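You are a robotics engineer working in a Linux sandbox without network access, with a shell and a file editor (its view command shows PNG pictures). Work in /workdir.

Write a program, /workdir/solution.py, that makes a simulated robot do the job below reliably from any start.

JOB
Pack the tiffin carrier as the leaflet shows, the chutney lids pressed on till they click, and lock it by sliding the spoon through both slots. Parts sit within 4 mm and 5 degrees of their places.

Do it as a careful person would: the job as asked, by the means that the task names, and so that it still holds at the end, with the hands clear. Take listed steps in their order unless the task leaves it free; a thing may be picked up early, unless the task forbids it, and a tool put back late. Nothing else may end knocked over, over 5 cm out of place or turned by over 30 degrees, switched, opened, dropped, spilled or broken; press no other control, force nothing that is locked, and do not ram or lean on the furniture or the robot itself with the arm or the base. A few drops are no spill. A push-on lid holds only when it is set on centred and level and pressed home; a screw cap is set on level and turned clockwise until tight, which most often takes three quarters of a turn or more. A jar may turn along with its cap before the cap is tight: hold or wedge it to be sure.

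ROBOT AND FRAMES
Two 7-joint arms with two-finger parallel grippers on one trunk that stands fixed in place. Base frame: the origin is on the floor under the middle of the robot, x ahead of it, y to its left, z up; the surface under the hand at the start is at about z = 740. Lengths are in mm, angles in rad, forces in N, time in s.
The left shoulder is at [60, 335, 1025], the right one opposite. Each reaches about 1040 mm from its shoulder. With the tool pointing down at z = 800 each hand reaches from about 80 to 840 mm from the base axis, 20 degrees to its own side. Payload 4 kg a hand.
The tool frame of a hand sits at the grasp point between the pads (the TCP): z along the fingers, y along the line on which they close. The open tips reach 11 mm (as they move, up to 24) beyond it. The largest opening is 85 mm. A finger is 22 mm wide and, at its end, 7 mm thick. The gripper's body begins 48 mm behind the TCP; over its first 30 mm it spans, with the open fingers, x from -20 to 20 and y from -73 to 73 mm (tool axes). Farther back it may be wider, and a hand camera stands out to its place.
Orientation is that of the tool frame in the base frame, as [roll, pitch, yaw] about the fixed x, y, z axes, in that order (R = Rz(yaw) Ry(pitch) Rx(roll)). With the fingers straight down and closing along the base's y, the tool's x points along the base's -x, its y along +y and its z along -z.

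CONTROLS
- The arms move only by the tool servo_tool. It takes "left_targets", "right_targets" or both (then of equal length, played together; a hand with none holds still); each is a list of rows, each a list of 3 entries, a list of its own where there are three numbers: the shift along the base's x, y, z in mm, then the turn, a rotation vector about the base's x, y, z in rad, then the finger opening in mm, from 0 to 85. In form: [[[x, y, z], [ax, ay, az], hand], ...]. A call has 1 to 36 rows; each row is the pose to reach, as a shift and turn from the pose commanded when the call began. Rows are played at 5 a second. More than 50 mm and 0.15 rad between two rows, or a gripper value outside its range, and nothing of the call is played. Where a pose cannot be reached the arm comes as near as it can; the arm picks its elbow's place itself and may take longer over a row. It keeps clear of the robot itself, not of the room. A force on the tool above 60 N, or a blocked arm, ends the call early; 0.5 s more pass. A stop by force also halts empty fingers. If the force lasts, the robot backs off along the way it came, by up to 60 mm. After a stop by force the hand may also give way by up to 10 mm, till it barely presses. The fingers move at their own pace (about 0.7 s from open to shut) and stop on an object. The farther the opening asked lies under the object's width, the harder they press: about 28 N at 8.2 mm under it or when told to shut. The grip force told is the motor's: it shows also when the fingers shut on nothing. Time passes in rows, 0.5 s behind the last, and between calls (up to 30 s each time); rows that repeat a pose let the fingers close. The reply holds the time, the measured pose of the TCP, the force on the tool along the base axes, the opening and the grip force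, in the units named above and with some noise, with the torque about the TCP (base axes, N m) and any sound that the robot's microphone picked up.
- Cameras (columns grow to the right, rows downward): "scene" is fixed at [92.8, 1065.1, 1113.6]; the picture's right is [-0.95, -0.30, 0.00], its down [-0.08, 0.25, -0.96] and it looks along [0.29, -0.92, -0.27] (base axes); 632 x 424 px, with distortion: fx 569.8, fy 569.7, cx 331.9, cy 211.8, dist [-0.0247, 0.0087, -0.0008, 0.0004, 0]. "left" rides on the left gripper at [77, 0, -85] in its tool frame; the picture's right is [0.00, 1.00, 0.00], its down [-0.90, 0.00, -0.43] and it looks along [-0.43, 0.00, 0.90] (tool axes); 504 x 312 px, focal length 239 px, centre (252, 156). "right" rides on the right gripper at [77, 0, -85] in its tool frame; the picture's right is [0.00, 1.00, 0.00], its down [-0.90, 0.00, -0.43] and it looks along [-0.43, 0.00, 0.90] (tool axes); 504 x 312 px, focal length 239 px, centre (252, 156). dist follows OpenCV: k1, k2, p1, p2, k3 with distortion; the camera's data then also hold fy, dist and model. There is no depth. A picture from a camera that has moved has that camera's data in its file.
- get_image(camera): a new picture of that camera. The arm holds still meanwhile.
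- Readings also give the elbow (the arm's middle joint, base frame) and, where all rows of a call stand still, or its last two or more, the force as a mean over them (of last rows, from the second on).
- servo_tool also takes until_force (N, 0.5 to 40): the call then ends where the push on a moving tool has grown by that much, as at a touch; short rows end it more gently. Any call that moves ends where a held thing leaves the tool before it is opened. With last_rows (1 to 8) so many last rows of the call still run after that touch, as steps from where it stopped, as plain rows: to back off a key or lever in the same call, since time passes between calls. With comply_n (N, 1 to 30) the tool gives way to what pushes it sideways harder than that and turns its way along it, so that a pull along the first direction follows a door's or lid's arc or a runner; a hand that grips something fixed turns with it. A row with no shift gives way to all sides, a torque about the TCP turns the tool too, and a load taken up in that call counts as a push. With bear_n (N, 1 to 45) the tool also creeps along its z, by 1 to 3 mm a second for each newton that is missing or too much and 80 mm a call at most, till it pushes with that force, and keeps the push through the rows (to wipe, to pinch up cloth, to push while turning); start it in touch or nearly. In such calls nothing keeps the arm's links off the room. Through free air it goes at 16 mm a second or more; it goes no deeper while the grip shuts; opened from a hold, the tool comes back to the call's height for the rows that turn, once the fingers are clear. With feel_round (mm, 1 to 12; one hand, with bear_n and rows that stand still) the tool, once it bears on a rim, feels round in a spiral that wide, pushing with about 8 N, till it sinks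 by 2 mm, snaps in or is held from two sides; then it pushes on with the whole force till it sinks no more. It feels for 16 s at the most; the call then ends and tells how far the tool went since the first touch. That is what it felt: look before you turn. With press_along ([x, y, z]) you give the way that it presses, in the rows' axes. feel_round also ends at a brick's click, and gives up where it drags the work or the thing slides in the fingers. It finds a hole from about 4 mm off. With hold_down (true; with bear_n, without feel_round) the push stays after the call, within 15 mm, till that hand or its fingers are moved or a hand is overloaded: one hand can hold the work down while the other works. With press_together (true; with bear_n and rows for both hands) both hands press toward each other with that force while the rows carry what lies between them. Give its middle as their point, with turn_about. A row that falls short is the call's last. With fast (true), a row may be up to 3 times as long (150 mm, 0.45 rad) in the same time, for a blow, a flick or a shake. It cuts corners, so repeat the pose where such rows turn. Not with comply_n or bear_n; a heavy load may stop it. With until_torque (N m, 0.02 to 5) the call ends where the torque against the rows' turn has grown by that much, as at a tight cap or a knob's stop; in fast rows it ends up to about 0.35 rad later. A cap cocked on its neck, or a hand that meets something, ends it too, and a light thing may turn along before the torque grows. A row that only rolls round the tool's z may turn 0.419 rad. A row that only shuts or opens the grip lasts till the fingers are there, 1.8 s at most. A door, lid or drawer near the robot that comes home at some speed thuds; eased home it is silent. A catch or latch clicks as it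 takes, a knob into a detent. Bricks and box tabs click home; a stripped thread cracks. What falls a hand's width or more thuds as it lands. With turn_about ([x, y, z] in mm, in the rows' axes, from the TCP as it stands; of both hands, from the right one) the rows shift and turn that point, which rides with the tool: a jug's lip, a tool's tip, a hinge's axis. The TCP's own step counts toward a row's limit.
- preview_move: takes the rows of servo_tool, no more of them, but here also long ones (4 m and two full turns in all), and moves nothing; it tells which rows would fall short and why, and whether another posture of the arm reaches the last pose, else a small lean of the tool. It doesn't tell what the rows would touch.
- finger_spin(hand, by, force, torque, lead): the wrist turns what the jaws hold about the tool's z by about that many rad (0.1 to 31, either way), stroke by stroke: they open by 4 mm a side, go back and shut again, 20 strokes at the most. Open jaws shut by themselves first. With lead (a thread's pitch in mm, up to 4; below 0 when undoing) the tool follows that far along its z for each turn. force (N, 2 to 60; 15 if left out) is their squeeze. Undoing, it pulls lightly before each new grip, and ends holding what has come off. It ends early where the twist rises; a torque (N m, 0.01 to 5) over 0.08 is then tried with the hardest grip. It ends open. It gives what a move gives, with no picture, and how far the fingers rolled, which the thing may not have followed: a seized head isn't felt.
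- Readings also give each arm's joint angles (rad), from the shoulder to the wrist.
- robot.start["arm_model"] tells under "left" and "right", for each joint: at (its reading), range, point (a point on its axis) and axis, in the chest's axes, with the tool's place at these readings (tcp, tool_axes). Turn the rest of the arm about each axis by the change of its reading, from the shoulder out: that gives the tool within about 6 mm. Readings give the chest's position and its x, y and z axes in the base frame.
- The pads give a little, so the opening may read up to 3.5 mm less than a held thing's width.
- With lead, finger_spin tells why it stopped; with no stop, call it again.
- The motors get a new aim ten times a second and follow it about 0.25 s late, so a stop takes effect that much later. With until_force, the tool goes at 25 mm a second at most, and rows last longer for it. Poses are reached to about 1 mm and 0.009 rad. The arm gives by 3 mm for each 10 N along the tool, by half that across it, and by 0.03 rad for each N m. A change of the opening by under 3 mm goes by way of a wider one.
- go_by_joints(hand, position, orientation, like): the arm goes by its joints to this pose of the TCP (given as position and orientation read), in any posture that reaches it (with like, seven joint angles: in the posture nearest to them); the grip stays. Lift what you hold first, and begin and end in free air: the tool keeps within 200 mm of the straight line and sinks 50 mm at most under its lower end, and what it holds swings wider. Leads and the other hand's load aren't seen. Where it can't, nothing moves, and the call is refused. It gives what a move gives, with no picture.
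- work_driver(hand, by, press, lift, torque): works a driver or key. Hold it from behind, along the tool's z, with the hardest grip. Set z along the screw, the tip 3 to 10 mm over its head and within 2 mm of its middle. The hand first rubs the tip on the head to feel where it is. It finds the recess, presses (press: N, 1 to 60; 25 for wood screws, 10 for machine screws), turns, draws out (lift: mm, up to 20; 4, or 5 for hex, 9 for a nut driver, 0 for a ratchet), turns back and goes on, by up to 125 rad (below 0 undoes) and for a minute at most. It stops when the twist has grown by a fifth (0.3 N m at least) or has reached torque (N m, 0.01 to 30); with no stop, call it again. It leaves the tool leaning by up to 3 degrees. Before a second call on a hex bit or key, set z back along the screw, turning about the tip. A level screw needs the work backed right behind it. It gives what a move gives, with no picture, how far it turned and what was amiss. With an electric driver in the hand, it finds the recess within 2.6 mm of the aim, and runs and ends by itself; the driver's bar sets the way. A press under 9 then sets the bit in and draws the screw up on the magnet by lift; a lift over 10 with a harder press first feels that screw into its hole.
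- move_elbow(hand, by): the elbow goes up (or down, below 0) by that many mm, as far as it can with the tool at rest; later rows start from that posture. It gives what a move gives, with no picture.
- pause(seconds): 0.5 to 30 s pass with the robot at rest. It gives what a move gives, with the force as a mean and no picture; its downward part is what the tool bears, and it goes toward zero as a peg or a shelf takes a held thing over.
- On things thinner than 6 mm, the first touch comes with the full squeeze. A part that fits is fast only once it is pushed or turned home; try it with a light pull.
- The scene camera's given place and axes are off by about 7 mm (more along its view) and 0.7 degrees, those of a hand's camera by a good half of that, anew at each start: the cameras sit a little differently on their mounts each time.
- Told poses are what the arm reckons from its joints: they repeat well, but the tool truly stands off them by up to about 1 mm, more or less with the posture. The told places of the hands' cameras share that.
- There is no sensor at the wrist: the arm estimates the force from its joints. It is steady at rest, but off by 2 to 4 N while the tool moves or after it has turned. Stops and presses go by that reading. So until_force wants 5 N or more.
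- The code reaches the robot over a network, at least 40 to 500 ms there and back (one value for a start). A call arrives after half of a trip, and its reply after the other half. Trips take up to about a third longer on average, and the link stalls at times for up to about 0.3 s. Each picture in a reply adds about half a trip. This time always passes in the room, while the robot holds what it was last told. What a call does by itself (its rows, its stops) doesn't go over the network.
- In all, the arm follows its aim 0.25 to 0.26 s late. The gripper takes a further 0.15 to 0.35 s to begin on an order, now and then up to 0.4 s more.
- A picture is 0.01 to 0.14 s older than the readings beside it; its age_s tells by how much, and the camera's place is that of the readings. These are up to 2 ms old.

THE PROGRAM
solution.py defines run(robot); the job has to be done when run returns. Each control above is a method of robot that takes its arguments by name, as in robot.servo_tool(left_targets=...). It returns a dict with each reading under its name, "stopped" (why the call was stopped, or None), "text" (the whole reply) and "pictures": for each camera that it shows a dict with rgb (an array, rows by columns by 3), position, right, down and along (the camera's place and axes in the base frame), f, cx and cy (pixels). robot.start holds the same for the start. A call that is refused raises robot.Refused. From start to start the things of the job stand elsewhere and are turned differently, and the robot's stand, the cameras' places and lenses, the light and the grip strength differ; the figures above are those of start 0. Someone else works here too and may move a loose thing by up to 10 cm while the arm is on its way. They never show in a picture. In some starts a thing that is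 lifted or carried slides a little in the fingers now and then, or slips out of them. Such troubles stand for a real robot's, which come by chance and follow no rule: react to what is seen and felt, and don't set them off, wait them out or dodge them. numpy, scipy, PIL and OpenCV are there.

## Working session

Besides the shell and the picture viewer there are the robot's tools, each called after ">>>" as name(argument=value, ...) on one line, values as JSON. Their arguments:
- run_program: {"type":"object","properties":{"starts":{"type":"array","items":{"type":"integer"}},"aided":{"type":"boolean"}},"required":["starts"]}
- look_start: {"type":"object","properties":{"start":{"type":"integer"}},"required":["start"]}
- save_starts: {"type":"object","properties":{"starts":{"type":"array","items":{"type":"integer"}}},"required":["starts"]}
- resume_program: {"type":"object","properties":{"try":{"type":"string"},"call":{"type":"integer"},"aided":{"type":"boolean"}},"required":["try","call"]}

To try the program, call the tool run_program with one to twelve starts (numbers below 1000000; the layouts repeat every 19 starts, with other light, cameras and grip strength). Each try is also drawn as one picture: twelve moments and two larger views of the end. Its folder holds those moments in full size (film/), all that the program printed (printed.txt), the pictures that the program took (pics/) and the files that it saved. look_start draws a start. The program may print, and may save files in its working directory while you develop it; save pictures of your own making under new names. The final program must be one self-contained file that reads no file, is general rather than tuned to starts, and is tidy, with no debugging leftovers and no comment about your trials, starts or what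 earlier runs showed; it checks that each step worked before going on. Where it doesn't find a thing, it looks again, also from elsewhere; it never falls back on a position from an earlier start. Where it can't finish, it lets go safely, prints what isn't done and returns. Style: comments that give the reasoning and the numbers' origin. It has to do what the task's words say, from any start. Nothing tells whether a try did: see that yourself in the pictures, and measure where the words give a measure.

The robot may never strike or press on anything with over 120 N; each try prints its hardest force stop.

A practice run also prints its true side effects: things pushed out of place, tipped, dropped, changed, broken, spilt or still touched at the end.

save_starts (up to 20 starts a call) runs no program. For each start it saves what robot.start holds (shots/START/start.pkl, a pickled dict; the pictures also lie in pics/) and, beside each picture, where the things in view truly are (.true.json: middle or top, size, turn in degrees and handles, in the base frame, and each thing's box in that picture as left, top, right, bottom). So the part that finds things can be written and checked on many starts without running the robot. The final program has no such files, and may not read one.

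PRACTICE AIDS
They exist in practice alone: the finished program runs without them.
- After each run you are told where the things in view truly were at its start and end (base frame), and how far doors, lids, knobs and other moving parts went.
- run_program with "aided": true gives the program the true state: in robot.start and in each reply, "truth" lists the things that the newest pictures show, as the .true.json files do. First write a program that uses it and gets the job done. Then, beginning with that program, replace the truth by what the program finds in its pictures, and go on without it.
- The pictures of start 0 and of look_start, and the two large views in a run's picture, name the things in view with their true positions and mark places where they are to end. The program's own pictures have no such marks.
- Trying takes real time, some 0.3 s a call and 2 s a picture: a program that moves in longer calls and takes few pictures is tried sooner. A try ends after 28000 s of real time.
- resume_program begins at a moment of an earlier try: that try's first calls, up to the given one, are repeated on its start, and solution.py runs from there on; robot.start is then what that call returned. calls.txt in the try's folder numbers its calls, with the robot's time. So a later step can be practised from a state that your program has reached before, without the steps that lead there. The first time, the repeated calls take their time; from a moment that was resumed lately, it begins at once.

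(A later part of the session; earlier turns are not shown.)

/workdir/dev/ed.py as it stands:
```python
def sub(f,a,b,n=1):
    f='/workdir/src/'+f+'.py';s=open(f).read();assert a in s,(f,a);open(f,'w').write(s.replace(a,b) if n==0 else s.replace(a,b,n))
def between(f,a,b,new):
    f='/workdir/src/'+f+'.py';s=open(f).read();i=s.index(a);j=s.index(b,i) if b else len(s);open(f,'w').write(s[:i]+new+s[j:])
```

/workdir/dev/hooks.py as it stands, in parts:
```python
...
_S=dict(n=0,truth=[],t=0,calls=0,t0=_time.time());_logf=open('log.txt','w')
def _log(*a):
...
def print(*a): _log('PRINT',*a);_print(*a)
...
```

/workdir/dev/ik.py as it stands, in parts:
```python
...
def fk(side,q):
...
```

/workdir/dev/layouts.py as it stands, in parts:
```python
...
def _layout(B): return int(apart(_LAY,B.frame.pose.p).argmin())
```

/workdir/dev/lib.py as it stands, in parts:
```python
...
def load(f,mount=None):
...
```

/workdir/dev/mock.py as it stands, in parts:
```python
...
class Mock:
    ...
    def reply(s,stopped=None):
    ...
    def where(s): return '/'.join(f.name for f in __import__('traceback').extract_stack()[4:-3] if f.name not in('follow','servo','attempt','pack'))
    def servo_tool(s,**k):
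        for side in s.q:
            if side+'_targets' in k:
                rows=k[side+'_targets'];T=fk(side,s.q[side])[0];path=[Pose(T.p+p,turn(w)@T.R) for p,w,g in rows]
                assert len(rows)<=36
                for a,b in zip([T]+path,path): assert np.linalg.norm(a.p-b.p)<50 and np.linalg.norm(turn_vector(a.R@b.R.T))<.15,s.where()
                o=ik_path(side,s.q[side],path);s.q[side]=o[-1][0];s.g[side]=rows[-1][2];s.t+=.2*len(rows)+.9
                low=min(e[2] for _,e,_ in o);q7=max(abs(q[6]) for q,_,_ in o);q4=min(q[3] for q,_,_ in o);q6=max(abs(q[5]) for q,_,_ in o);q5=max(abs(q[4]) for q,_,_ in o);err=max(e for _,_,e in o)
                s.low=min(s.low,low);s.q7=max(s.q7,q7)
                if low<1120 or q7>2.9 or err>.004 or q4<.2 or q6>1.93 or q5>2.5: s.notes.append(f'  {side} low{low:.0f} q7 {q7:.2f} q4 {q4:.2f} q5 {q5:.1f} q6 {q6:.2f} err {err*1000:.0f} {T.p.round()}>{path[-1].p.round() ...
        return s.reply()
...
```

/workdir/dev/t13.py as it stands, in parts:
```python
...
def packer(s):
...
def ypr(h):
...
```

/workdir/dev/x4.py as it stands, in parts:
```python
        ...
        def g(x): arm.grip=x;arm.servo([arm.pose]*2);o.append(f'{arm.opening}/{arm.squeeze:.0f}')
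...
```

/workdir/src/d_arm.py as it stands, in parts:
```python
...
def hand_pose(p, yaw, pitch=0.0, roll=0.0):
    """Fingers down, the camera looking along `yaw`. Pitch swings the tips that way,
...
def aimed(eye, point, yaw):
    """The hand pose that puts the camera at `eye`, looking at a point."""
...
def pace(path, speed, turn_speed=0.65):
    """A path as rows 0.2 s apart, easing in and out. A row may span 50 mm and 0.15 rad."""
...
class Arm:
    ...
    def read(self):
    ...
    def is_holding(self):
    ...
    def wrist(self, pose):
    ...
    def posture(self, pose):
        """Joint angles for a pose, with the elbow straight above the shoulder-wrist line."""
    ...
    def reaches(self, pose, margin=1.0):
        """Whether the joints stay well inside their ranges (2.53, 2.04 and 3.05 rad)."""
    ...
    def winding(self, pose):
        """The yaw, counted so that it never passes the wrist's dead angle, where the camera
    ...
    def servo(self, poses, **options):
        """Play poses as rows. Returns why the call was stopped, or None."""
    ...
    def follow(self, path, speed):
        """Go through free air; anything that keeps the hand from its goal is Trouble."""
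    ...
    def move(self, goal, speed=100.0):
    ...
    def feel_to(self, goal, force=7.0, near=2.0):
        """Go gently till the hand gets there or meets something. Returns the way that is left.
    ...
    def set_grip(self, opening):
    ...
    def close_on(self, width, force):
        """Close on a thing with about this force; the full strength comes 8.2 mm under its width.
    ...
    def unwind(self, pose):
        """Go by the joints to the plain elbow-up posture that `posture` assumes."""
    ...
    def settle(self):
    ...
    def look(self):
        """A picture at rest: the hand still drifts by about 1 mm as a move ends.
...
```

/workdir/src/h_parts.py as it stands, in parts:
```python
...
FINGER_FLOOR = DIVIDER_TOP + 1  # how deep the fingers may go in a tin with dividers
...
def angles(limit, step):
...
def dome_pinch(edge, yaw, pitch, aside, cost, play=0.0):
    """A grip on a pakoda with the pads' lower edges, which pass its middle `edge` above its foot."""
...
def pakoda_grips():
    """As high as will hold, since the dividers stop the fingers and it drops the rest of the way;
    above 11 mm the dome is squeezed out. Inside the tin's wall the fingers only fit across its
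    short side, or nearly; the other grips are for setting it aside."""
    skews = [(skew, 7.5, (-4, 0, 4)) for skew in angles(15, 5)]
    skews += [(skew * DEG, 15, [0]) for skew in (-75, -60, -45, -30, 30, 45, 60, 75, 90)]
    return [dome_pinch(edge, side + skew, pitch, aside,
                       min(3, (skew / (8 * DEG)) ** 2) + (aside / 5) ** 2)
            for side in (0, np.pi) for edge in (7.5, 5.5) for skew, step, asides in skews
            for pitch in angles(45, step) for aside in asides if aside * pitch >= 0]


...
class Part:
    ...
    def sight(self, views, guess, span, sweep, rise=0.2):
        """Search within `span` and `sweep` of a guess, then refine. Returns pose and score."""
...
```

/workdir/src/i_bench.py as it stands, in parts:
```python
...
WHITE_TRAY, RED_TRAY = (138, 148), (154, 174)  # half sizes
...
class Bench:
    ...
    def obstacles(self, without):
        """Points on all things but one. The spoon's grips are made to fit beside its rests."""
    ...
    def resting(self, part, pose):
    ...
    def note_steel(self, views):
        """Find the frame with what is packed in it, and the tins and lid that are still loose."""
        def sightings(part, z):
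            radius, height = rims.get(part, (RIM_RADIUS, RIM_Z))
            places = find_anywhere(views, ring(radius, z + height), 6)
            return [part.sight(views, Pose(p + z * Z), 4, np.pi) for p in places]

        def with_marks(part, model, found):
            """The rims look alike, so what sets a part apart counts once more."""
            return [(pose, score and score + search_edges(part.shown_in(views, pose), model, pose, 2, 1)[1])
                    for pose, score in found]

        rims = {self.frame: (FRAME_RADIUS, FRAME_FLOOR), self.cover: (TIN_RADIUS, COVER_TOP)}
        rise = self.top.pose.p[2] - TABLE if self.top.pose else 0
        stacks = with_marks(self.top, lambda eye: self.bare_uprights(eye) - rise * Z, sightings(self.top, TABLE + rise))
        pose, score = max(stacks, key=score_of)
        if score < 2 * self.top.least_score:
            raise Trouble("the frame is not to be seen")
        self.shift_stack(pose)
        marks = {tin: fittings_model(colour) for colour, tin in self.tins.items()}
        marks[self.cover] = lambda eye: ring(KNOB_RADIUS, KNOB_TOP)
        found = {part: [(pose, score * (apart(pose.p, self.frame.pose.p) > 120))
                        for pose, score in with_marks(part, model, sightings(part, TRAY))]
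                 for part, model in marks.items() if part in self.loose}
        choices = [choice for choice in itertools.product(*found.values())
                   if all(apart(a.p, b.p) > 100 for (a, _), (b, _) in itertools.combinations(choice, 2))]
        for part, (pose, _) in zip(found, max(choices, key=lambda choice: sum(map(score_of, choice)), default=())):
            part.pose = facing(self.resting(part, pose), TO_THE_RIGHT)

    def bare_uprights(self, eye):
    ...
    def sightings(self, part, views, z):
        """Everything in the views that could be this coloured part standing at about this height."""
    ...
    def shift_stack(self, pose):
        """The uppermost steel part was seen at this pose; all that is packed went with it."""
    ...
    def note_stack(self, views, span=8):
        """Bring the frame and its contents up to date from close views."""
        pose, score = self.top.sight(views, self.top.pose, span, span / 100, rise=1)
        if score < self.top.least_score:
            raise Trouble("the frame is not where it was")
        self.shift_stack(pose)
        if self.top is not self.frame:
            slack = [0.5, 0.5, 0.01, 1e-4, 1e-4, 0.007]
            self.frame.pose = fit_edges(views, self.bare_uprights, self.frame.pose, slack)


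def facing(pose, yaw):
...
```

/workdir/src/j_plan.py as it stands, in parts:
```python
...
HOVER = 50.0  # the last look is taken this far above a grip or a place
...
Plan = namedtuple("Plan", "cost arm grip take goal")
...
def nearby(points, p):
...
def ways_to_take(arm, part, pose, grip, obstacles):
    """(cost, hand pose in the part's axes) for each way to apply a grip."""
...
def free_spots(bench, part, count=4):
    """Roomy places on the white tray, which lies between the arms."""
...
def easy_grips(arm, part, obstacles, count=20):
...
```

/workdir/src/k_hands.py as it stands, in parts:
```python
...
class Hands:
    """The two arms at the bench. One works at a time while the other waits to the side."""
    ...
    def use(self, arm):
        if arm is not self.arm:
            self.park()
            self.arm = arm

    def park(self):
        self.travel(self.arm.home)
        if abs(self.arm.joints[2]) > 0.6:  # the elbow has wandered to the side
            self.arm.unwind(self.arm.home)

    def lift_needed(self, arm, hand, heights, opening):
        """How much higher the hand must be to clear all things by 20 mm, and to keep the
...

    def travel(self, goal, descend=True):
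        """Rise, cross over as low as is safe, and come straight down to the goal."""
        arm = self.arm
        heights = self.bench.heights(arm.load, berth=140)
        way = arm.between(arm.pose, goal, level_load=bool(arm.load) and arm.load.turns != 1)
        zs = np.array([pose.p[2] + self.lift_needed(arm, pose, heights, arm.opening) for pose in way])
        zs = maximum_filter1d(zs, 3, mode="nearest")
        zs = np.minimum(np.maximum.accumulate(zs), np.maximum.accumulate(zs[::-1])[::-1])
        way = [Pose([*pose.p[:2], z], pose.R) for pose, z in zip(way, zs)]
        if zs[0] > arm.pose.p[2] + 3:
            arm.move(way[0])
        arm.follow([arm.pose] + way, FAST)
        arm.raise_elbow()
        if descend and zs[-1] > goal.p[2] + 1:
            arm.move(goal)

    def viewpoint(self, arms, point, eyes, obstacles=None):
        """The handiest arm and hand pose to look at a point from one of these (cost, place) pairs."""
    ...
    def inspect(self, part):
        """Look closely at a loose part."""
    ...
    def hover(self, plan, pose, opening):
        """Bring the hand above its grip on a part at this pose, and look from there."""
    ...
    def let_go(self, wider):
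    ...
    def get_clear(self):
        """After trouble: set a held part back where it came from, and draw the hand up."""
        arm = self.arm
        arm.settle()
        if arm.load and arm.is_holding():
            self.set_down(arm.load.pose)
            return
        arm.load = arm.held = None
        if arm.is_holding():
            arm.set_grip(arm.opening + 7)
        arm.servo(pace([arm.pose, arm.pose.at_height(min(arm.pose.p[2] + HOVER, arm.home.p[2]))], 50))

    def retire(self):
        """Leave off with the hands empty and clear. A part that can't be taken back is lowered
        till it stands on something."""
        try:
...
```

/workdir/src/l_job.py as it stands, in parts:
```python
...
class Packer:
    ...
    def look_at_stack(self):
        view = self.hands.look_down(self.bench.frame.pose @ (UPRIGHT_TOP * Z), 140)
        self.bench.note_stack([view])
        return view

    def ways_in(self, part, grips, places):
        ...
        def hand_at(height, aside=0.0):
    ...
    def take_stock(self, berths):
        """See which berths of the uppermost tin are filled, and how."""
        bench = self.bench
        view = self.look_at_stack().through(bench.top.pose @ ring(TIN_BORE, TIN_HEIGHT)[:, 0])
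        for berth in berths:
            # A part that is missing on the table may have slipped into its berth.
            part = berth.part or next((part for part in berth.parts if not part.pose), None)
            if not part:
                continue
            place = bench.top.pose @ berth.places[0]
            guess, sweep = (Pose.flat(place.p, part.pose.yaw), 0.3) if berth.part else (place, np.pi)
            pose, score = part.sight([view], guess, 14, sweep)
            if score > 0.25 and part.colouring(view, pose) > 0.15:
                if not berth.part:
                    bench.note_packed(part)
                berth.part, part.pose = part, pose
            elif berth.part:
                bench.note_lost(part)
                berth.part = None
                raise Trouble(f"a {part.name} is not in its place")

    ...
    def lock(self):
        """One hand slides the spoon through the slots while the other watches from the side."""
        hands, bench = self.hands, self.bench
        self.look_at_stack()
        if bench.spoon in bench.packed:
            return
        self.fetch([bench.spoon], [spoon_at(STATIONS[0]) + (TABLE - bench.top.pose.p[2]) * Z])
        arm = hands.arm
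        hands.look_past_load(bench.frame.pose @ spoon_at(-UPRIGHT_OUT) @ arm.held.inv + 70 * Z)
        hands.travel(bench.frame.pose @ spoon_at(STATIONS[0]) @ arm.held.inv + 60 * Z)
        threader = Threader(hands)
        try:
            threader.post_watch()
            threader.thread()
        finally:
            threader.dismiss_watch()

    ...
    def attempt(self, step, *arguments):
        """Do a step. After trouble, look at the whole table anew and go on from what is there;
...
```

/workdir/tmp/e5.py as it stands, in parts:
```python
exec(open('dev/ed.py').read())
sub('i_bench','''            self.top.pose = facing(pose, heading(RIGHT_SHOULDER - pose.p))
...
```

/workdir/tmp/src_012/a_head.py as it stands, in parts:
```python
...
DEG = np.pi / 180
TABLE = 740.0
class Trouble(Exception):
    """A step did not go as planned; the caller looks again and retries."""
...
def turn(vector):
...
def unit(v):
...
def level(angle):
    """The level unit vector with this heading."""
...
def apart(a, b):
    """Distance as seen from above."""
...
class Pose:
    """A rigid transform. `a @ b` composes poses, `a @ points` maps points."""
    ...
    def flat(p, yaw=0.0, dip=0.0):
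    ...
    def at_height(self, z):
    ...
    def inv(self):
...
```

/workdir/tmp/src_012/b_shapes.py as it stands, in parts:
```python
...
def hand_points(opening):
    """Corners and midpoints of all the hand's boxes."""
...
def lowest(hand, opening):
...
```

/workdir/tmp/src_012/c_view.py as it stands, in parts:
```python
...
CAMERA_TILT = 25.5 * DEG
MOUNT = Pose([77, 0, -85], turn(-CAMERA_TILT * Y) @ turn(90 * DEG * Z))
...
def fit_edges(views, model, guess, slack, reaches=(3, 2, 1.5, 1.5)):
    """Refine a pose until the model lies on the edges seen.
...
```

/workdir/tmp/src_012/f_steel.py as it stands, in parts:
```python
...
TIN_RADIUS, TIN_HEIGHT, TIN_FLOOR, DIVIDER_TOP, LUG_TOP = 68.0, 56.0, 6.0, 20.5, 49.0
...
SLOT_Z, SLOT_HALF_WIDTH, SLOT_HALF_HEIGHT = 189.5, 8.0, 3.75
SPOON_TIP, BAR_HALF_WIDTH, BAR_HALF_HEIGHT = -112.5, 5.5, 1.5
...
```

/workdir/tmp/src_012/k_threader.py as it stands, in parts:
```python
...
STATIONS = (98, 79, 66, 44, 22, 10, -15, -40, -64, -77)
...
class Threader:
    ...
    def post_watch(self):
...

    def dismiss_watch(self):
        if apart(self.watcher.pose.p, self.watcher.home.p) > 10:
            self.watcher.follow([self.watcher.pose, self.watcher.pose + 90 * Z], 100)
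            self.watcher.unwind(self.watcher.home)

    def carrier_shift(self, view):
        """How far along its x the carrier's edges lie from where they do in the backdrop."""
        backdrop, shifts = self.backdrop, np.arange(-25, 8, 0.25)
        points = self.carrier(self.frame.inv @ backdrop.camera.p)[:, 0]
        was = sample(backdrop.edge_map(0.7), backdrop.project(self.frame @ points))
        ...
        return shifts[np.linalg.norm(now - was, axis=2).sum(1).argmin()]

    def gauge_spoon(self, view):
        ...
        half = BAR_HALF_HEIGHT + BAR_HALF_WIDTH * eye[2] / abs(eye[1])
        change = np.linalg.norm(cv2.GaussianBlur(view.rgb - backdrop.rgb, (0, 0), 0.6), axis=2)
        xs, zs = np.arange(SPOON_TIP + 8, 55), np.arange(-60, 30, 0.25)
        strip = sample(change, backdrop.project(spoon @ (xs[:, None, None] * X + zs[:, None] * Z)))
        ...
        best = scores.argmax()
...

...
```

View /workdir/tmp/a.png

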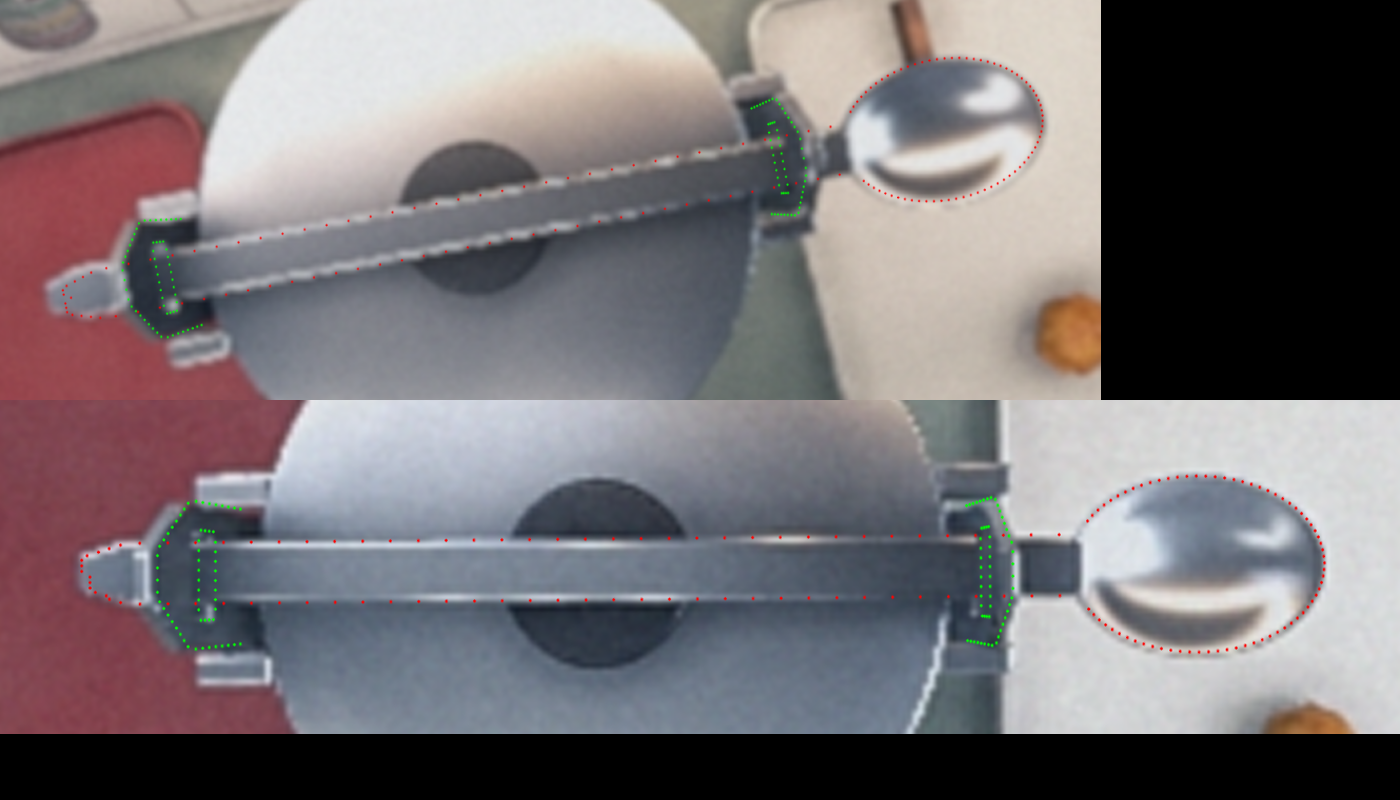

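```bash
cd /workdir && python - <<'E'
exec(open('dev/ed.py').read())
sub('i_bench','''        """Bring the frame and its contents up to date from close views."""''','''        """Bring the frame and its contents up to date from close views. Returns how much higher
        they show than they are, as the arm's reckoning of its own height is a little off."""''')
sub('i_bench','''            self.frame.pose = fit_edges(views, self.bare_uprights, self.frame.pose, slack)
''','''            self.frame.pose = fit_edges(views, self.bare_uprights, self.frame.pose, slack)
        return pose.p[2] - self.top.pose.p[2]
''')
sub('l_job','''            bench.note_stack([view])
            guess = frame.pose @ Pose(frame.pose.inv @ spoon.pose.p * X + (SLOT_Z - 2.25) * Z)
''','''            height = SLOT_Z - SLOT_HALF_HEIGHT + BAR_HALF_HEIGHT + bench.note_stack([view])
            guess = frame.pose @ Pose(frame.pose.inv @ spoon.pose.p * X + height * Z)
''')
sub('i_bench','''        stacks = with_marks(self.top, lambda eye: self.bare_uprights(eye) - rise * Z, sightings(self.top, TABLE + rise))
        pose, score = max(stacks, key=score_of)
        if score < 2 * self.top.least_score:
            raise Trouble("the frame is not to be seen")
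        self.shift_stack(pose)
''','''        stacks = sightings(self.top, TABLE + rise)
        if self.top.pose:
            stacks.append(self.top.sight(views, self.top.pose, 4, 0.05))
        pose, score = max(with_marks(self.top, lambda eye: self.bare_uprights(eye) - rise * Z, stacks), key=score_of)
        if score < 2 * self.top.least_score:
            raise Trouble("the frame is not to be seen")
        self.shift_stack(pose)
''')
sub('k_threader','''        change = np.linalg.norm(cv2.GaussianBlur(view.rgb - backdrop.rgb, (0, 0), 0.6), axis=2)
''','''        exposure = np.median((backdrop.rgb + 1) / (view.rgb + 1), axis=(0, 1))
        change = np.linalg.norm(cv2.GaussianBlur(view.rgb * exposure - backdrop.rgb, (0, 0), 0.6), axis=2)
''')
E
cat > tmp/e.py <<'E'
_pm=plan_move
def plan_move(bench,part,puts):
    try: return _pm(bench,part,puts)
    except Trouble:
        O=bench.obstacles(part);print(part.pose.p,part.pose.yaw/DEG,{a.side:len(p) for a,p in puts.items()},{a.side:[(round(g.cost,1),ypr(g.hand)) for g in easy_grips(a,part,O)[:3]] for a in puts},list(free_spots(bench,part)),[(round(c,1),ypr(g.hand),[(round(c),round(q.yaw/DEG)) for c,q in G]) for a in puts for c,g,G in puts[a][:3]]);sys.exit()
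E
EXTRA=tmp/e.py python dev/mock.py 0 | cut -c1-1200; grep -n "lower edge\|def tip_reach" -A6 src/b_shapes.py | head -30; cat src/b_shapes.py | sed -n 10,55p
```

```text
[270.2  -16.77 744.  ] -102.4642851751469 {'left': 236, 'right': 228} {'left': [], 'right': []} [array([340.37, -84.61, 744.  ]), array([ 330.46, -134.63,  744.  ]), array([ 380.48, -144.54,  744.  ]), array([370.3 , -44.56, 744.  ])] [(np.float64(12.1), array([0, 0, 0]), [(12, 99), (12, -81)]), (np.float64(12.1), array([180,   0,   0]), [(12, 99), (12, -81)]), (np.float64(13.6), array([180,   0,   0]), [(28, 99), (14, -81)]), (np.float64(12.1), array([0, 0, 0]), [(12, 99), (12, -81)]), (np.float64(12.1), array([180,   0,   0]), [(12, 99), (12, -81)]), (np.float64(13.6), array([180,   0,   0]), [(28, 99), (14, -81)])]
3:def tip_reach(opening):
4-    """How far the tips stand beyond the TCP. They swing on 57 mm links: 11 mm open, 24 shut."""
5-    return np.sqrt(57.0 ** 2 - (opening / 2 - 6.0) ** 2) - 32.7
6-
7-
8-@functools.lru_cache(256)
9-def finger_boxes(opening):
    """Both fingers as (low, high) corners in tool axes, measured with the other hand's camera."""
    half, tip = opening / 2, tip_reach(opening)
    boxes = [((-11, half, tip - 38), (11, half + 7.5, tip)),                # pad
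             ((-8, half, tip - 38), (8, half + 13.5, tip - 6.5)),           # its backing
             ((-14, half, tip - 44), (14, half + 18, tip - 38))]            # its joint
    for share in (0.25, 0.5, 0.75, 1.0):                                    # the slanting links
        out = half + 30 + share * max(37 - half, 0)
        bottom = tip - 43 + (share - 0.25) * (-25 - tip)
        thick = 14 if share == 0.25 else 19.5
        boxes.append(((-thick, min(half, 25), -92), (thick, out, bottom)))
    boxes = np.array(boxes, float)
    return np.concatenate([boxes, np.sort(boxes * [1, -1, 1], axis=1)])


BODY_BOXES = np.array([((-21, -42, -100), (21, 42, -47)),       # palm
                       ((-30, -40, -100), (30, 40, -78)),
                       ((-57, -14, -122), (-30, 14, -82)),      # plug
                       ((63, -15, -116), (100, 15, -82)),       # camera
                       ((30, -15, -128), (70, 15, -104)),       # its bracket
                       ((0, -47, -175), (78, 47, -137)),        # the wrist's sensor housing
                       ((-55, -55, -370), (55, 55, -245))], float)  # wrist joint
WRIST_RADIUS = 39.0  # from 100 mm behind the TCP


@functools.lru_cache(256)
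def hand_points(opening):
    """Corners and midpoints of all the hand's boxes."""
    boxes = np.concatenate([finger_boxes(opening), BODY_BOXES])
    shares = np.array(list(itertools.product((0, 0.5, 1), repeat=3)))
    return (boxes[:, :1] + shares * (boxes[:, 1:] - boxes[:, :1])).reshape(-1, 3)


def lowest(hand, opening):
    return (hand @ hand_points(opening))[:, 2].min()


def clearance(pose, opening, points, enough=12.0):
    """The least distance between the hand and any of the points."""
    local = pose.inv @ points
    local = local[(abs(local - [20, 0, -170]) < np.add([80, 73, 195], enough)).all(1)]
    boxes = np.concatenate([finger_boxes(opening), BODY_BOXES])[:, :, None]
    gaps = np.linalg.norm(np.maximum(np.maximum(boxes[:, 0] - local, local - boxes[:, 1]), 0), axis=2)
    wrist = np.maximum(apart(local, 0) - WRIST_RADIUS, local[:, 2] + 100)
    return min(gaps.min(initial=enough), wrist.min(initial=enough))
```

```bash
cd /workdir && cat > dev/t29.py <<'E'
__name__='x';exec(open('/workdir/dev/t13.py').read())
for s in range(11):
  P=packer(s);B=P.bench;o=[]
  for part in B.loose:
    O=B.obstacles(part);c=min(g.cost+c for a in P.hands.arms for g in part.grips for c,_ in ways_to_take(a,part,part.pose,g,nearby(O,part.pose.p)))
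    if c>8: o.append(f'{part.name} {part.pose.p.round()} {c:.0f}')
    if s==0 and apart(part.pose.p,[270,-17,0])<5: N=part.pose.inv@O[apart(O,part.pose.p)<30];print(N[::max(1,len(N)//8)].round().tolist(),B.trays[WHITE_TRAY].inv@part.pose.p)
  print(s,*o)
E
python dev/t29.py
```

```text
[[27.0, -12.0, 8.0], [-7.0, -19.0, 8.0], [-20.0, 10.0, 8.0], [5.0, -19.0, 8.0], [28.0, -11.0, 8.0], [-18.0, -8.0, 8.0], [-21.0, 11.0, 8.0], [10.0, -11.0, 8.0]] [-120.05  127.97    3.86]
0 pakoda [270. -17. 744.] inf
1
2
3
4
5
6 pakoda [419.  -6. 744.] 9
7
8
9
10 pakoda [ 465. -144.  744.] 13
```

```bash
cd /workdir && python - <<'E'
exec(open('dev/ed.py').read())
sub('h_parts','''                       min(3, (skew / (8 * DEG)) ** 2) + (aside / 5) ** 2)
            for side in (0, np.pi) for edge in (7.5, 5.5) for skew, step, asides in skews''','''                       min(3, (skew / (8 * DEG)) ** 2) + (aside / 5) ** 2 + 12 * (edge > 8))
            for side in (0, np.pi) for edge in (10.5, 7.5, 5.5) for skew, step, asides in skews''')
sub('l_job','''                berth.part, part.pose = part, pose
''','''                # Its shaded side shows little colour, so the plain edges have the last word.
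                slack = [2, 2, 0.2, 0.001, 0.001, 0.05]
                berth.part, part.pose = part, fit_edges([view], part.model, pose, slack, (1.5, 1.5))
''')
sub('l_job',"(Pose.flat(place.p, part.pose.yaw), 0.3) if","(Pose.flat(place.p, part.pose.yaw), 0.1) if")
sub('k_hands','''        arm.servo(pace([arm.pose, arm.pose.at_height(min(arm.pose.p[2] + HOVER, arm.home.p[2]))], 50))
''','''        arm.servo(pace([arm.pose, arm.pose.at_height(min(arm.pose.p[2] + HOVER, arm.home.p[2]))], 50))
        if not arm.reaches(arm.pose, 0.3) or abs(arm.joints[4:]).max() > 2.8:  # a joint is at its end
            arm.servo(pace([arm.pose, arm.pose.at_height(arm.home.p[2])], 100))
            arm.unwind(arm.home)
''')
E
cat > dev/x5.py <<'E'
def _trials(P):
    H,B=P.hands,P.bench;rng=np.random.default_rng(int(B.frame.pose.p[0]*1000)%9973);out=[]
    def tr(part,z=None):
        t=min([t for t in _S['truth'] if 'pak' in t['name']],key=lambda t:apart(part.pose.p,t['centre']));return [*t['centre'],t['yaw'],t['tilt']]
    def options(part,arm):
        O=nearby(B.obstacles(part),part.pose.p);o=[]
        for side,skew,pitch,edge in itertools.product((0,180),(-20,-10,0,0,10,20),(-22.5,0,22.5),(4,5.5,7.5)):
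            g=dome_pinch(edge,(side+skew)*DEG,pitch*DEG,4*np.sign(pitch),0)
            if ways_to_take(arm,part,part.pose,g,O)[0][0]<4: o.append((side,skew,pitch,edge,g))
        return o
    for part in sorted(B.pakodas,key=lambda p:-apart(B.obstacles(p),p.pose.p).min())[:4]:
      try:
        H.inspect(part);home=part.pose;arm=max(H.arms,key=lambda a:len(options(part,a)));opts=options(part,arm)
        if len(opts)<20: continue
        sel=sorted([opts[k] for k in rng.choice(len(opts),19)],key=lambda o:o[0]);touch=None
        for k,(side,skew,pitch,edge,g) in enumerate(sel):
            if _S['t']>1750: return
            plan=Plan(0,arm,g,g.hand,home);w=g.width
            v=H.hover(plan,part.pose,w+14);seen,sc=part.sight([v],part.pose,12,0.1);part.pose=seen;t0=tr(part)
            if out and out[-1]['part']==id(part): out[-1].update(after=t0,seen_after=[*seen.p,seen.yaw/DEG]);_pk.dump(out,open('trials.pkl','wb'))
            if apart(t0[:3],seen.p)>8: break
            if k==18: break
            part.pose=B.resting(part,Pose.flat(seen.p,t0[3]*DEG))
            if touch is None and pitch==0:
                arm.feel_to(part.pose@g.hand+-12*Z);arm.settle();touch=(lowest(arm.pose,arm.opening)-part.pose.p[2],arm.reply[arm.side+'_wrist_force'][2]);arm.move(arm.pose+20*Z);arm.settle();_log('TOUCH',touch,arm.reply[arm.side+'_wrist_force'][2])
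            arm.feel_to(part.pose@g.hand);h0=part.pose.inv@arm.pose.p-g.hand.p;arm.close_on(w,14)
            rec=dict(part=id(part),arm=arm.side,side=side,skew=skew,pitch=pitch,edge=edge,w=w,opening=arm.opening,force=arm.squeeze,cmd=arm.grip,h0=h0,h1=part.pose.inv@arm.pose.p-g.hand.p,before=t0,touch=touch,v0=v.name)
            held=g.hand.inv+(arm.pose.inv@part.pose.p-g.hand.inv.p)*[1,0,1]
            drop=FINGER_FLOOR-TIN_FLOOR-lowest(g.hand,w);rel=B.resting(part,home)@held.inv+drop*Z
            arm.move(arm.pose+HOVER*Z,60);arm.move(rel,40);rec['holding']=arm.is_holding();rec['opening2']=arm.opening
            v=arm.look();part.pose=B.resting(part,home);e=v.tool@held;mode=rng.choice([3.3,7,14])
            rec.update(held=tr(part),v1=v.name,heldpose=(e.p,e.R),drop=drop,mode=mode);out.append(rec);H.let_go(mode)
      except Exception as e: _log('TRIAL',_tb.format_exc());H.get_clear()
_steps0=Packer.steps
def _steps(self):
    self.attempt(lambda:0);S=_steps0(self);k=_layout(self.bench);_log('LAYOUT',k)
    return [('trials',_trials,self)] if k<8 else S
Packer.steps=_steps
_clear0=Hands.get_clear
def _clear(self):
    if _S['t']>2300: raise RuntimeError('time')
    _clear0(self)
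Hands.get_clear=_clear
E
cat dev/ed.py; grep -n "unwind" src/*.py
```

```text
def sub(f,a,b,n=1):
    f='/workdir/src/'+f+'.py';s=open(f).read();assert a in s,(f,a);open(f,'w').write(s.replace(a,b) if n==0 else s.replace(a,b,n))
def between(f,a,b,new):
    f='/workdir/src/'+f+'.py';s=open(f).read();i=s.index(a);j=s.index(b,i) if b else len(s);open(f,'w').write(s[:i]+new+s[j:])
src/d_arm.py:194:    def unwind(self, pose):
src/k_hands.py:28:            arm.unwind(arm.home)
src/k_hands.py:38:            arm.unwind(arm.home)
src/k_hands.py:63:            self.arm.unwind(self.arm.home)
src/k_hands.py:251:            arm.unwind(arm.home)
src/k_threader.py:39:        self.watcher.unwind(hand + 90 * Z)
src/k_threader.py:50:            self.watcher.unwind(self.watcher.home)
```

```bash
cd /workdir && python - <<'E'
exec(open('dev/ed.py').read())
sub('k_hands','''    def travel(self, goal, descend=True):
        """Rise, cross over as low as is safe, and come straight down to the goal."""
        arm = self.arm
''','''    def travel(self, goal, descend=True, arm=None):
        """Rise, cross over as low as is safe, and come straight down to the goal."""
        arm = arm or self.arm
''')
sub('k_hands','''    def park(self):
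        self.travel(self.arm.home)
        if abs(self.arm.joints[2]) > 0.6:  # the elbow has wandered to the side
            self.arm.unwind(self.arm.home)
''','''    def park(self, arm):
        self.travel(arm.home, arm=arm)
        if abs(arm.joints[2]) > 0.6:  # the elbow has wandered to the side
            arm.unwind(arm.home)
''')
sub('k_hands','self.park()','self.park(self.arm)',0)
sub('k_threader','''        self.watcher.unwind(hand + 90 * Z)
        self.watcher.follow([self.watcher.pose, hand], 100)
''','''        self.hands.travel(hand, arm=self.watcher)
''')
between('k_threader','    def dismiss_watch','    def carrier_shift','')
sub('l_job','threader.dismiss_watch()','hands.park(threader.watcher)')
s=open('dev/mock.py').read()
s=s.replace("                s.low=min(s.low,low)","""                def body(k,q):
                    T,Pn,_=fk(k,q);return np.concatenate([np.linspace(Pn[1],Pn[3],10),np.linspace(Pn[3],Pn[5],10),np.linspace(Pn[5],T.p,10)])
                other=[k for k in s.q if k!=side][0];ob=np.r_[body(other,s.q[other]),np.linspace([-66,0,900],[-66,0,1700],20)];gap=min(np.linalg.norm(body(side,q)[:,None]-ob,axis=2).min() for q,_,_ in o[::-4])
                if gap<150: s.notes.append(f'  GAP {gap:.0f} {s.where()}')
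                s.low=min(s.low,low)""")
open('dev/mock.py','w').write(s)
E
cat > tmp/e.py <<'E'
_s0=Packer.steps
Packer.steps=lambda s:[x for k,x in enumerate(_s0(s)) if k in(0,2,4,8,9,10)]
E
export OMP_NUM_THREADS=1; timeout 500 python -u dev/mock.py 0 > tmp/m1.txt 2>&1 & EXTRA=tmp/e.py timeout 500 python -u dev/mock.py 0 1 2 3 4 5 6 7 8 9 10 > tmp/m2.txt 2>&1; wait; cat tmp/m1.txt tmp/m2.txt | cut -c1-170 | head -70
```

```text
0 sim 1376 pics 112 low 1216 q7 2.95 redL2 pakL24 pakL24 pakL25 pakR26 pakL19 pakL26 yelL0 eggR1* eggL6 eggR8 greL0 greL3 redL3 greR2 redL2 tifL0 spoR22 (92s)
  GAP 114 lower_in/fetch/take/hover/travel
  GAP 114 lower_in/fetch/take/hover/set_grip
  GAP 114 lower_in/fetch/take/hover/move
  GAP 127 lower_in/fetch/take/feel_to
0 sim 482 pics 46 low 1322 q7 2.71 redL2 yelL0 greL0 tifL0 spoR22 (7s)
  GAP 104 travel
  GAP 101 thread/move
  GAP 101 thread/advance/feel_to
  GAP 105 thread/advance/feel_to
1 sim 452 pics 46 low 977 q7 2.94 redL2 yelL0 greL0 tifL0 spoR4 (7s)
  GAP 38 post_watch/travel
  left low977 q7 1.67 q4 1.47 q5 0.9 q6 1.53 err 1 [ 380.  520. 1130.]>[ 378.  123. 1041.] post_watch/travel
  GAP 40 post_watch/travel/move
  left low986 q7 2.94 q4 2.34 q5 0.3 q6 0.21 err 0 [ 378.  123. 1041.]>[378. 123. 940.] post_watch/travel/move
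2 sim 459 pics 46 low 1293 q7 2.62 redL2 yelL0 greL0 tifL0 spoR5 (8s)
3 sim 449 pics 46 low 1279 q7 2.36 redL2 yelL0 greL0 tifL0 spoR6 (6s)
4 sim 451 pics 46 low 1321 q7 2.56 redL2 yelL0 greL0 tifL0 spoR4 (7s)
5 sim 451 pics 46 low 1233 q7 2.33 redL2 yelL0 greL0 tifL0 spoR5 (6s)
6 sim 462 pics 46 low 1251 q7 2.22 redL2 yelL0 greL0 tifL0 spoR6 (5s)
7 sim 449 pics 46 low 1304 q7 2.63 redL2 yelL0 greL0 tifL0 spoR4 (5s)
8 sim 472 pics 46 low 1062 q7 2.95 redL2 yelL0 greL0 tifL0 spoR7 (5s)
  GAP 12 post_watch/travel
  left low1144 q7 2.95 q4 1.48 q5 0.6 q6 1.54 err 2 [ 380.  520. 1130.]>[ 398.   25. 1036.] post_watch/travel
  GAP 18 post_watch/travel/move
  left low1062 q7 2.95 q4 2.09 q5 0.1 q6 0.38 err 0 [ 398.   25. 1036.]>[398.  25. 951.] post_watch/travel/move
9 sim 447 pics 46 low 1322 q7 2.63 redL2 yelL0 greL0 tifL0 spoR4 (4s)
10 sim 469 pics 46 low 961 q7 2.95 redL2 yelL0 greL0 tifL0 spoR6 (5s)
  GAP 16 post_watch/travel
  left low1041 q7 2.73 q4 1.48 q5 0.7 q6 1.53 err 1 [ 380.  520. 1130.]>[ 395.  164. 1042.] post_watch/travel
  GAP 17 post_watch/travel/move
  left low961 q7 2.95 q4 2.24 q5 0.4 q6 0.41 err 0 [ 395.  164. 1042.]>[395. 164. 933.] post_watch/travel/move
```

```bash
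cd /workdir && cat >> tmp/e.py <<'E'
_v0=Hands.viewpoint
def _v(s,arms,point,eyes,obstacles=None):
    r=_v0(s,arms,point,eyes,obstacles)
    if obstacles is not None:
        a,h=r;print('   VP',a.side,a.posture(h),'wrist',(a.wrist(h)+a.shoulder).round(),'eye',(s.bench.frame.pose.inv@h@MOUNT.p).round(),round(h.tilt/DEG),'holder',s.arm.side,(s.arm.wrist(s.arm.pose)+s.arm.shoulder).round(),s.bench.frame.pose.p.round(),round(s.bench.frame.pose.yaw/DEG))
    return r
Hands.viewpoint=_v
E
EXTRA=tmp/e.py timeout 500 python -u dev/mock.py 0 1 2 3 4 5 6 7 8 9 10 2>&1 | grep VP; cat dev/layouts.py | head -1; grep -c "no way there" runs/01[01]*/log.txt | grep -v ":0"; grep -l post_watch runs/01*/log.txt | tr '\n' ' '
```

```text
   VP left [-0.29  0.5   0.    1.9  -0.76  1.44 -1.04] wrist [ 456.  453. 1162.] eye [ -34. -203.  234.] 54 holder right [  36.   64. 1311.] [384. 121. 740.] -171
   VP left [1.51 0.97 0.   2.36 1.39 1.5  1.8 ] wrist [ 78.  46. 953.] eye [   2. -209.  235.] 88 holder right [ 454. -274. 1277.] [488. 156. 740.] -94
   VP left [-0.84  0.3   0.    2.4  -1.16  1.14 -1.2 ] wrist [ 231.  528. 1143.] eye [-100. -172.  235.] 58 holder right [ 459. -161. 1277.] [460. 270. 740.] -90
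   VP left [-0.6   0.33  0.    2.36 -1.33  1.06 -1.27] wrist [ 286.  490. 1141.] eye [ -69. -190.  235.] 58 holder right [ 430. -196. 1277.] [513. 226. 740.] -101
   VP left [ 0.04  0.78  0.    1.13 -0.56  1.79 -0.35] wrist [ 652.  312. 1217.] eye [-100.  172.  270.] 45 holder right [ 411. -315. 1277.] [421. 115. 740.] -91
   VP left [-0.37  0.27  0.    2.28 -1.47  0.83 -0.99] wrist [ 329.  440. 1170.] eye [-100. -172.  235.] 53 holder right [ 535. -211. 1277.] [573. 218. 740.] -95
   VP left [-0.34  0.32  0.    2.27 -1.46  0.91 -1.22] wrist [ 342.  434. 1157.] eye [-100. -172.  234.] 55 holder right [ 520. -252. 1277.] [560. 177. 740.] -95
   VP left [-0.25  0.73  0.    1.23 -0.55  1.74 -0.52] wrist [ 612.  479. 1223.] eye [-152.  120.  270.] 44 holder right [ 463. -204. 1277.] [461. 227. 740.] -90
   VP left [1.46 0.81 0.   2.12 1.44 1.41 1.89] wrist [ 100.  -35. 1009.] eye [ -34. -203.  234.] 79 holder right [ 509. -380. 1277.] [506.  51. 740.] -90
   VP left [-0.2   0.7   0.    1.32 -0.52  1.76 -0.1 ] wrist [ 604.  444. 1211.] eye [-128.  148.  270.] 47 holder right [ 365. -219. 1277.] [407. 210. 740.] -95
   VP left [1.39 1.08 0.   2.25 1.3  1.57 2.03] wrist [117.  29. 916.] eye [ -34. -203.  234.] 87 holder right [ 642. -184. 1277.] [491. 220. 740.] -70
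_LAY=np.array([[383.0, 121.0, 9.0], [488.0, 157.0, -94.0], [459.0, 270.0, -90.0], [513.0, 226.0, -101.0], [420.0, 116.0, -91.0], [573.0, 219.0, -94.0], [558.0, 176.0, -95.0], [463.0, 228.0, -90.0], [505.0, 52.0, -90.0], [406.0, 211.0, -96.0], [491.0, 220.0, 111.0], [411.0, 108.0, -80.0], [401.0, 154.0, 0.0], [412.0, 180.0, -91.0], [455.0, 216.0, -87.0], [527.0, 162.0, -87.0], [357.0, 70.0, 78.0], [480.0, 153.0, -85.0], [490.0, 54.0, -93.0]])
runs/013_start40/log.txt runs/013_start43/log.txt 
```

```bash
cd /workdir && python - <<'E'
exec(open('dev/ed.py').read())
between('k_hands','    def viewpoint','    def look_down','''    def viewpoint(self, arms, stations, obstacles=None):
        """The handiest arm and hand pose among these (cost, hand pose) pairs."""
        heights = self.bench.heights(more=obstacles)
        choices = [(cost + abs(arm.winding(hand) - arm.winding(arm.pose)) + 4 * (arm is not self.arm)
                    + abs(apart(arm.wrist(hand), 0) - 450) / 100 + 6 * hand.tilt, arm, hand)
                   for arm in arms for cost, hand in stations]
        for _, arm, hand in sorted(choices, key=lambda choice: choice[0]):
            if (arm.reaches(hand, 1.8) and arm.reaches(hand.at_height(max(hand.p[2], 1030)), 1.5)
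                    and not self.lift_needed(arm, hand, heights, 85.0)):
                return arm, hand
        raise Trouble("neither hand can look there")

    def look_at(self, point, eyes):
        """A picture of a point from one of these (cost, camera place) pairs."""
        arm, hand = self.viewpoint(self.arms, [(cost, hand) for cost, eye in eyes for hand in aimed(eye, point)])
        self.use(arm)
        self.travel(hand + 30 * Z, descend=False)
        arm.grip = 85.0
        arm.move(hand)
        arm.set_grip(85)
        return arm.look()

''')
between('d_arm','def aimed','def lean_and_yaw','''def aimed(eye, point):
    """The hand poses that put the camera at `eye`, looking at a point."""
    along = unit(point - eye)
    swing = Pose(R=turn(unit(np.cross(-Z, along)) * np.arccos(-along[2])))
    hands = [swing @ hand_pose((0, 0, 0), yaw, -CAMERA_TILT) for yaw in angles(180, 15)[1:]]
    return [hand + (eye - hand @ MOUNT.p) for hand in hands]


''')
between('k_threader','    def post_watch','        self.watcher.set_grip(85)','''    def post_watch(self):
        """Post the other hand beside the carrier. Its camera may look below the slots, which lets
        the hand hang more upright, as long as the spoon's way stays in the picture, off the fingers."""
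        def shows_way(hand):
            x, y, z = ((hand @ MOUNT).inv @ self.frame @ [(-85, 0, SLOT_Z), (200, 0, SLOT_Z)]).T
            return (abs(x) < 0.92 * z).all() and (abs(y / z + 0.15) < 0.38).all()

        swept = np.concatenate([self.hand_at(tip) @ hand_points(40.0) for tip in STATIONS])
        point = self.frame @ (20, 0, SLOT_Z)
        eyes = [(abs(abs(bearing) - 105) / 8 + rise / 12 + way / 15,
                 point + way * level(self.frame.yaw + bearing * DEG) + rise * Z)
                for bearing in (*range(-145, -70, 10), *range(75, 150, 10))
                for way in (190, 215, 240) for rise in (45, 80, 115)]
        stations = [(cost, hand) for cost, eye in eyes for below in (0, 70, 150)
                    for hand in aimed(eye, point - below * Z) if hand.tilt < 58 * DEG and shows_way(hand)]
        hand = self.hands.viewpoint([self.watcher], stations, swept)[1]
''')
E
grep -n "aimed" src/*.py | wc -l; python - <<'E'
exec(open('/workdir/dev/lib.py').read())
v=load(sorted(glob.glob('/workdir/runs/013_start40/v*watch*.pkl'))[0])
for r in range(200,312,16): print(round((r-156)/239,2),''.join('.#'[1-c] for c in v.clear[r,::8]))
E
EXTRA=tmp/e.py timeout 500 python -u dev/mock.py 0 1 2 3 4 5 6 7 8 9 10 2>&1 | cut -c1-150
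```

```text
3
0.18 ..................###.....................####.................
0.25 ...............######.....................######...............
0.32 ..............########....................########.............
0.38 ............#########......................########............
0.45 ..####################...................####################..
0.52 ######################...................######################
0.59 #######################..................######################
Traceback (most recent call last):
  File "/workdir/dev/mock.py", line 57, in <module>
    P.pack();print(s,f'sim {M.t:.0f} pics {M.pics} low {M.low:.0f} q7 {M.q7:.2f}',*PL,f'({time.time()-t0:.0f}s)');[print(n[:170]) for n in M.notes[:4]
    ~~~~~~^^
  File "/workdir/src/l_job.py", line 278, in pack
    self.attempt(*steps[0][1:])
    ~~~~~~~~~~~~^^^^^^^^^^^^^^^
  File "/workdir/src/l_job.py", line 248, in attempt
    return step(*arguments)
  File "/workdir/src/l_job.py", line 63, in stack
    self.fetch([part], [Pose(rise * Z)])
    ~~~~~~~~~~^^^^^^^^^^^^^^^^^^^^^^^^^^
  File "/workdir/src/l_job.py", line 44, in fetch
    hands.inspect(part)
    ~~~~~~~~~~~~~^^^^^^
  File "/workdir/src/k_hands.py", line 122, in inspect
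    view = self.look_down(part.pose.p + part.top * Z, 200 + part.radius)
  File "/workdir/src/k_hands.py", line 117, in look_down
    return self.look_at(point, [(apart(shift, 0) / 25 + lift / 30, point + shift + (height + lift) * Z)
           ~~~~~~~~~~~~^^^^^^^^^^^^^^^^^^^^^^^^^^^^^^^^^^^^^^^^^^^^^^^^^^^^^^^^^^^^^^^^^^^^^^^^^^^^^^^^
  File "/workdir/src/k_hands.py", line 106, in look_at
    arm, hand = self.viewpoint(self.arms, [(cost, hand) for cost, eye in eyes for hand in aimed(eye, point)])
                ~~~~~~~~~~~~~~^^^^^^^^^^^^^^^^^^^^^^^^^^^^^^^^^^^^^^^^^^^^^^^^^^^^^^^^^^^^^^^^^^^^^^^^^^^^^^^
TypeError: _v() missing 1 required positional argument: 'eyes'
```

```bash
cd /workdir && sed -i 's/abs(y \/ z + 0.15) < 0.38/abs(y \/ z + 0.22) < 0.35/' src/k_threader.py; sed -i 's/arms,point,eyes,/arms,eyes,/g' tmp/e.py; EXTRA=tmp/e.py timeout 500 python -u dev/mock.py 0 1 2 3 4 5 6 7 8 9 10 2>&1 | sed 's/holder.*//' | cut -c1-150
```

```text
   VP left [-0.17  0.53  0.    1.81 -0.72  1.47 -0.98] wrist [ 493.  411. 1169.] eye [ -60. -172.  234.] 52 
0 sim 476 pics 46 low 1314 q7 2.71 redL2 yelL0 greL0 tifL0 spoR22 (6s)
  GAP 104 travel
  GAP 101 thread/move
  GAP 101 thread/advance/feel_to
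  GAP 105 thread/advance/feel_to
   VP left [-0.01  0.8   0.    0.98 -0.51  1.8  -0.11] wrist [ 668.  341. 1255.] eye [-89. 156. 304.] 38 
1 sim 442 pics 46 low 1305 q7 2.53 redL2 yelL0 greL0 tifL0 spoR4 (4s)
   VP left [-0.29  0.7   0.    1.26 -0.5   1.73 -0.48] wrist [ 599.  497. 1226.] eye [-136.  109.  270.] 42 
2 sim 448 pics 46 low 1293 q7 2.49 redL2 yelL0 greL0 tifL0 spoR5 (5s)
   VP left [-0.41  0.19  0.    2.37 -1.4   0.84 -0.79] wrist [ 291.  437. 1175.] eye [ -89. -156.  235.] 51 
3 sim 447 pics 46 low 1279 q7 2.36 redL2 yelL0 greL0 tifL0 spoR6 (4s)
  GAP 143 thread/advance/feel_to
  GAP 140 thread/feel_to
  GAP 140 thread/set_grip
  GAP 148 thread/move
   VP left [ 0.07  0.73  0.    1.23 -0.55  1.71 -0.34] wrist [ 629.  297. 1220.] eye [-89. 156. 270.] 43 
4 sim 451 pics 46 low 1324 q7 2.44 redL2 yelL0 greL0 tifL0 spoR4 (4s)
  GAP 150 thread/feel_to
  GAP 150 thread/set_grip
   VP left [-0.21  0.21  0.    2.1  -1.07  0.71 -1.56] wrist [ 373.  403. 1226.] eye [ -89. -156.  269.] 42 
5 sim 450 pics 46 low 1233 q7 2.33 redL2 yelL0 greL0 tifL0 spoR5 (3s)
  GAP 148 thread/feel_to
  GAP 148 thread/set_grip
   VP left [-0.09  0.17  0.    2.15 -1.11  0.63 -1.61] wrist [ 362.  362. 1226.] eye [ -89. -156.  269.] 42 
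6 sim 460 pics 46 low 1251 q7 2.22 redL2 yelL0 greL0 tifL0 spoR6 (5s)
  GAP 148 thread/feel_to
  GAP 148 thread/set_grip
   VP left [-0.11  0.71  0.    1.11 -0.42  1.78 -0.22] wrist [ 635.  401. 1266.] eye [-89. 156. 304.] 36 
7 sim 449 pics 46 low 1304 q7 2.63 redL2 yelL0 greL0 tifL0 spoR4 (3s)
   VP left [1.11 0.27 0.   2.25 1.55 0.71 0.74] wrist [ 191.   70. 1175.] eye [   3. -189.  234.] 51 
8 sim 477 pics 46 low 1266 q7 2.37 redL2 yelL0 greL0 tifL0 spoR7 (4s)
  GAP 132 thread/advance/feel_to
  GAP 132 thread/advance/feel_to
  GAP 122 thread/advance/feel_to
  GAP 119 thread/feel_to
   VP left [-0.1   0.67  0.    1.32 -0.45  1.74 -0.4 ] wrist [ 605.  391. 1226.] eye [-114.  134.  270.] 42 
9 sim 450 pics 46 low 1322 q7 2.54 redL2 yelL0 greL0 tifL0 spoR4 (4s)
   VP left [-0.2   0.76  0.    1.15 -0.55  1.73 -0.58] wrist [ 634.  451. 1226.] eye [-89. 156. 269.] 42 
10 sim 459 pics 46 low 1278 q7 2.37 redL2 yelL0 greL0 tifL0 spoR6 (4s)
  GAP 148 thread/feel_to
  GAP 148 thread/set_grip
```

```bash
cd /workdir && sed -i 's/rise \/ 12 + way/rise \/ 8 + way/' src/k_threader.py && dev/build.sh dev/layouts.py dev/x5.py; cp -r src tmp/src_014
```

```text
(no output)
```

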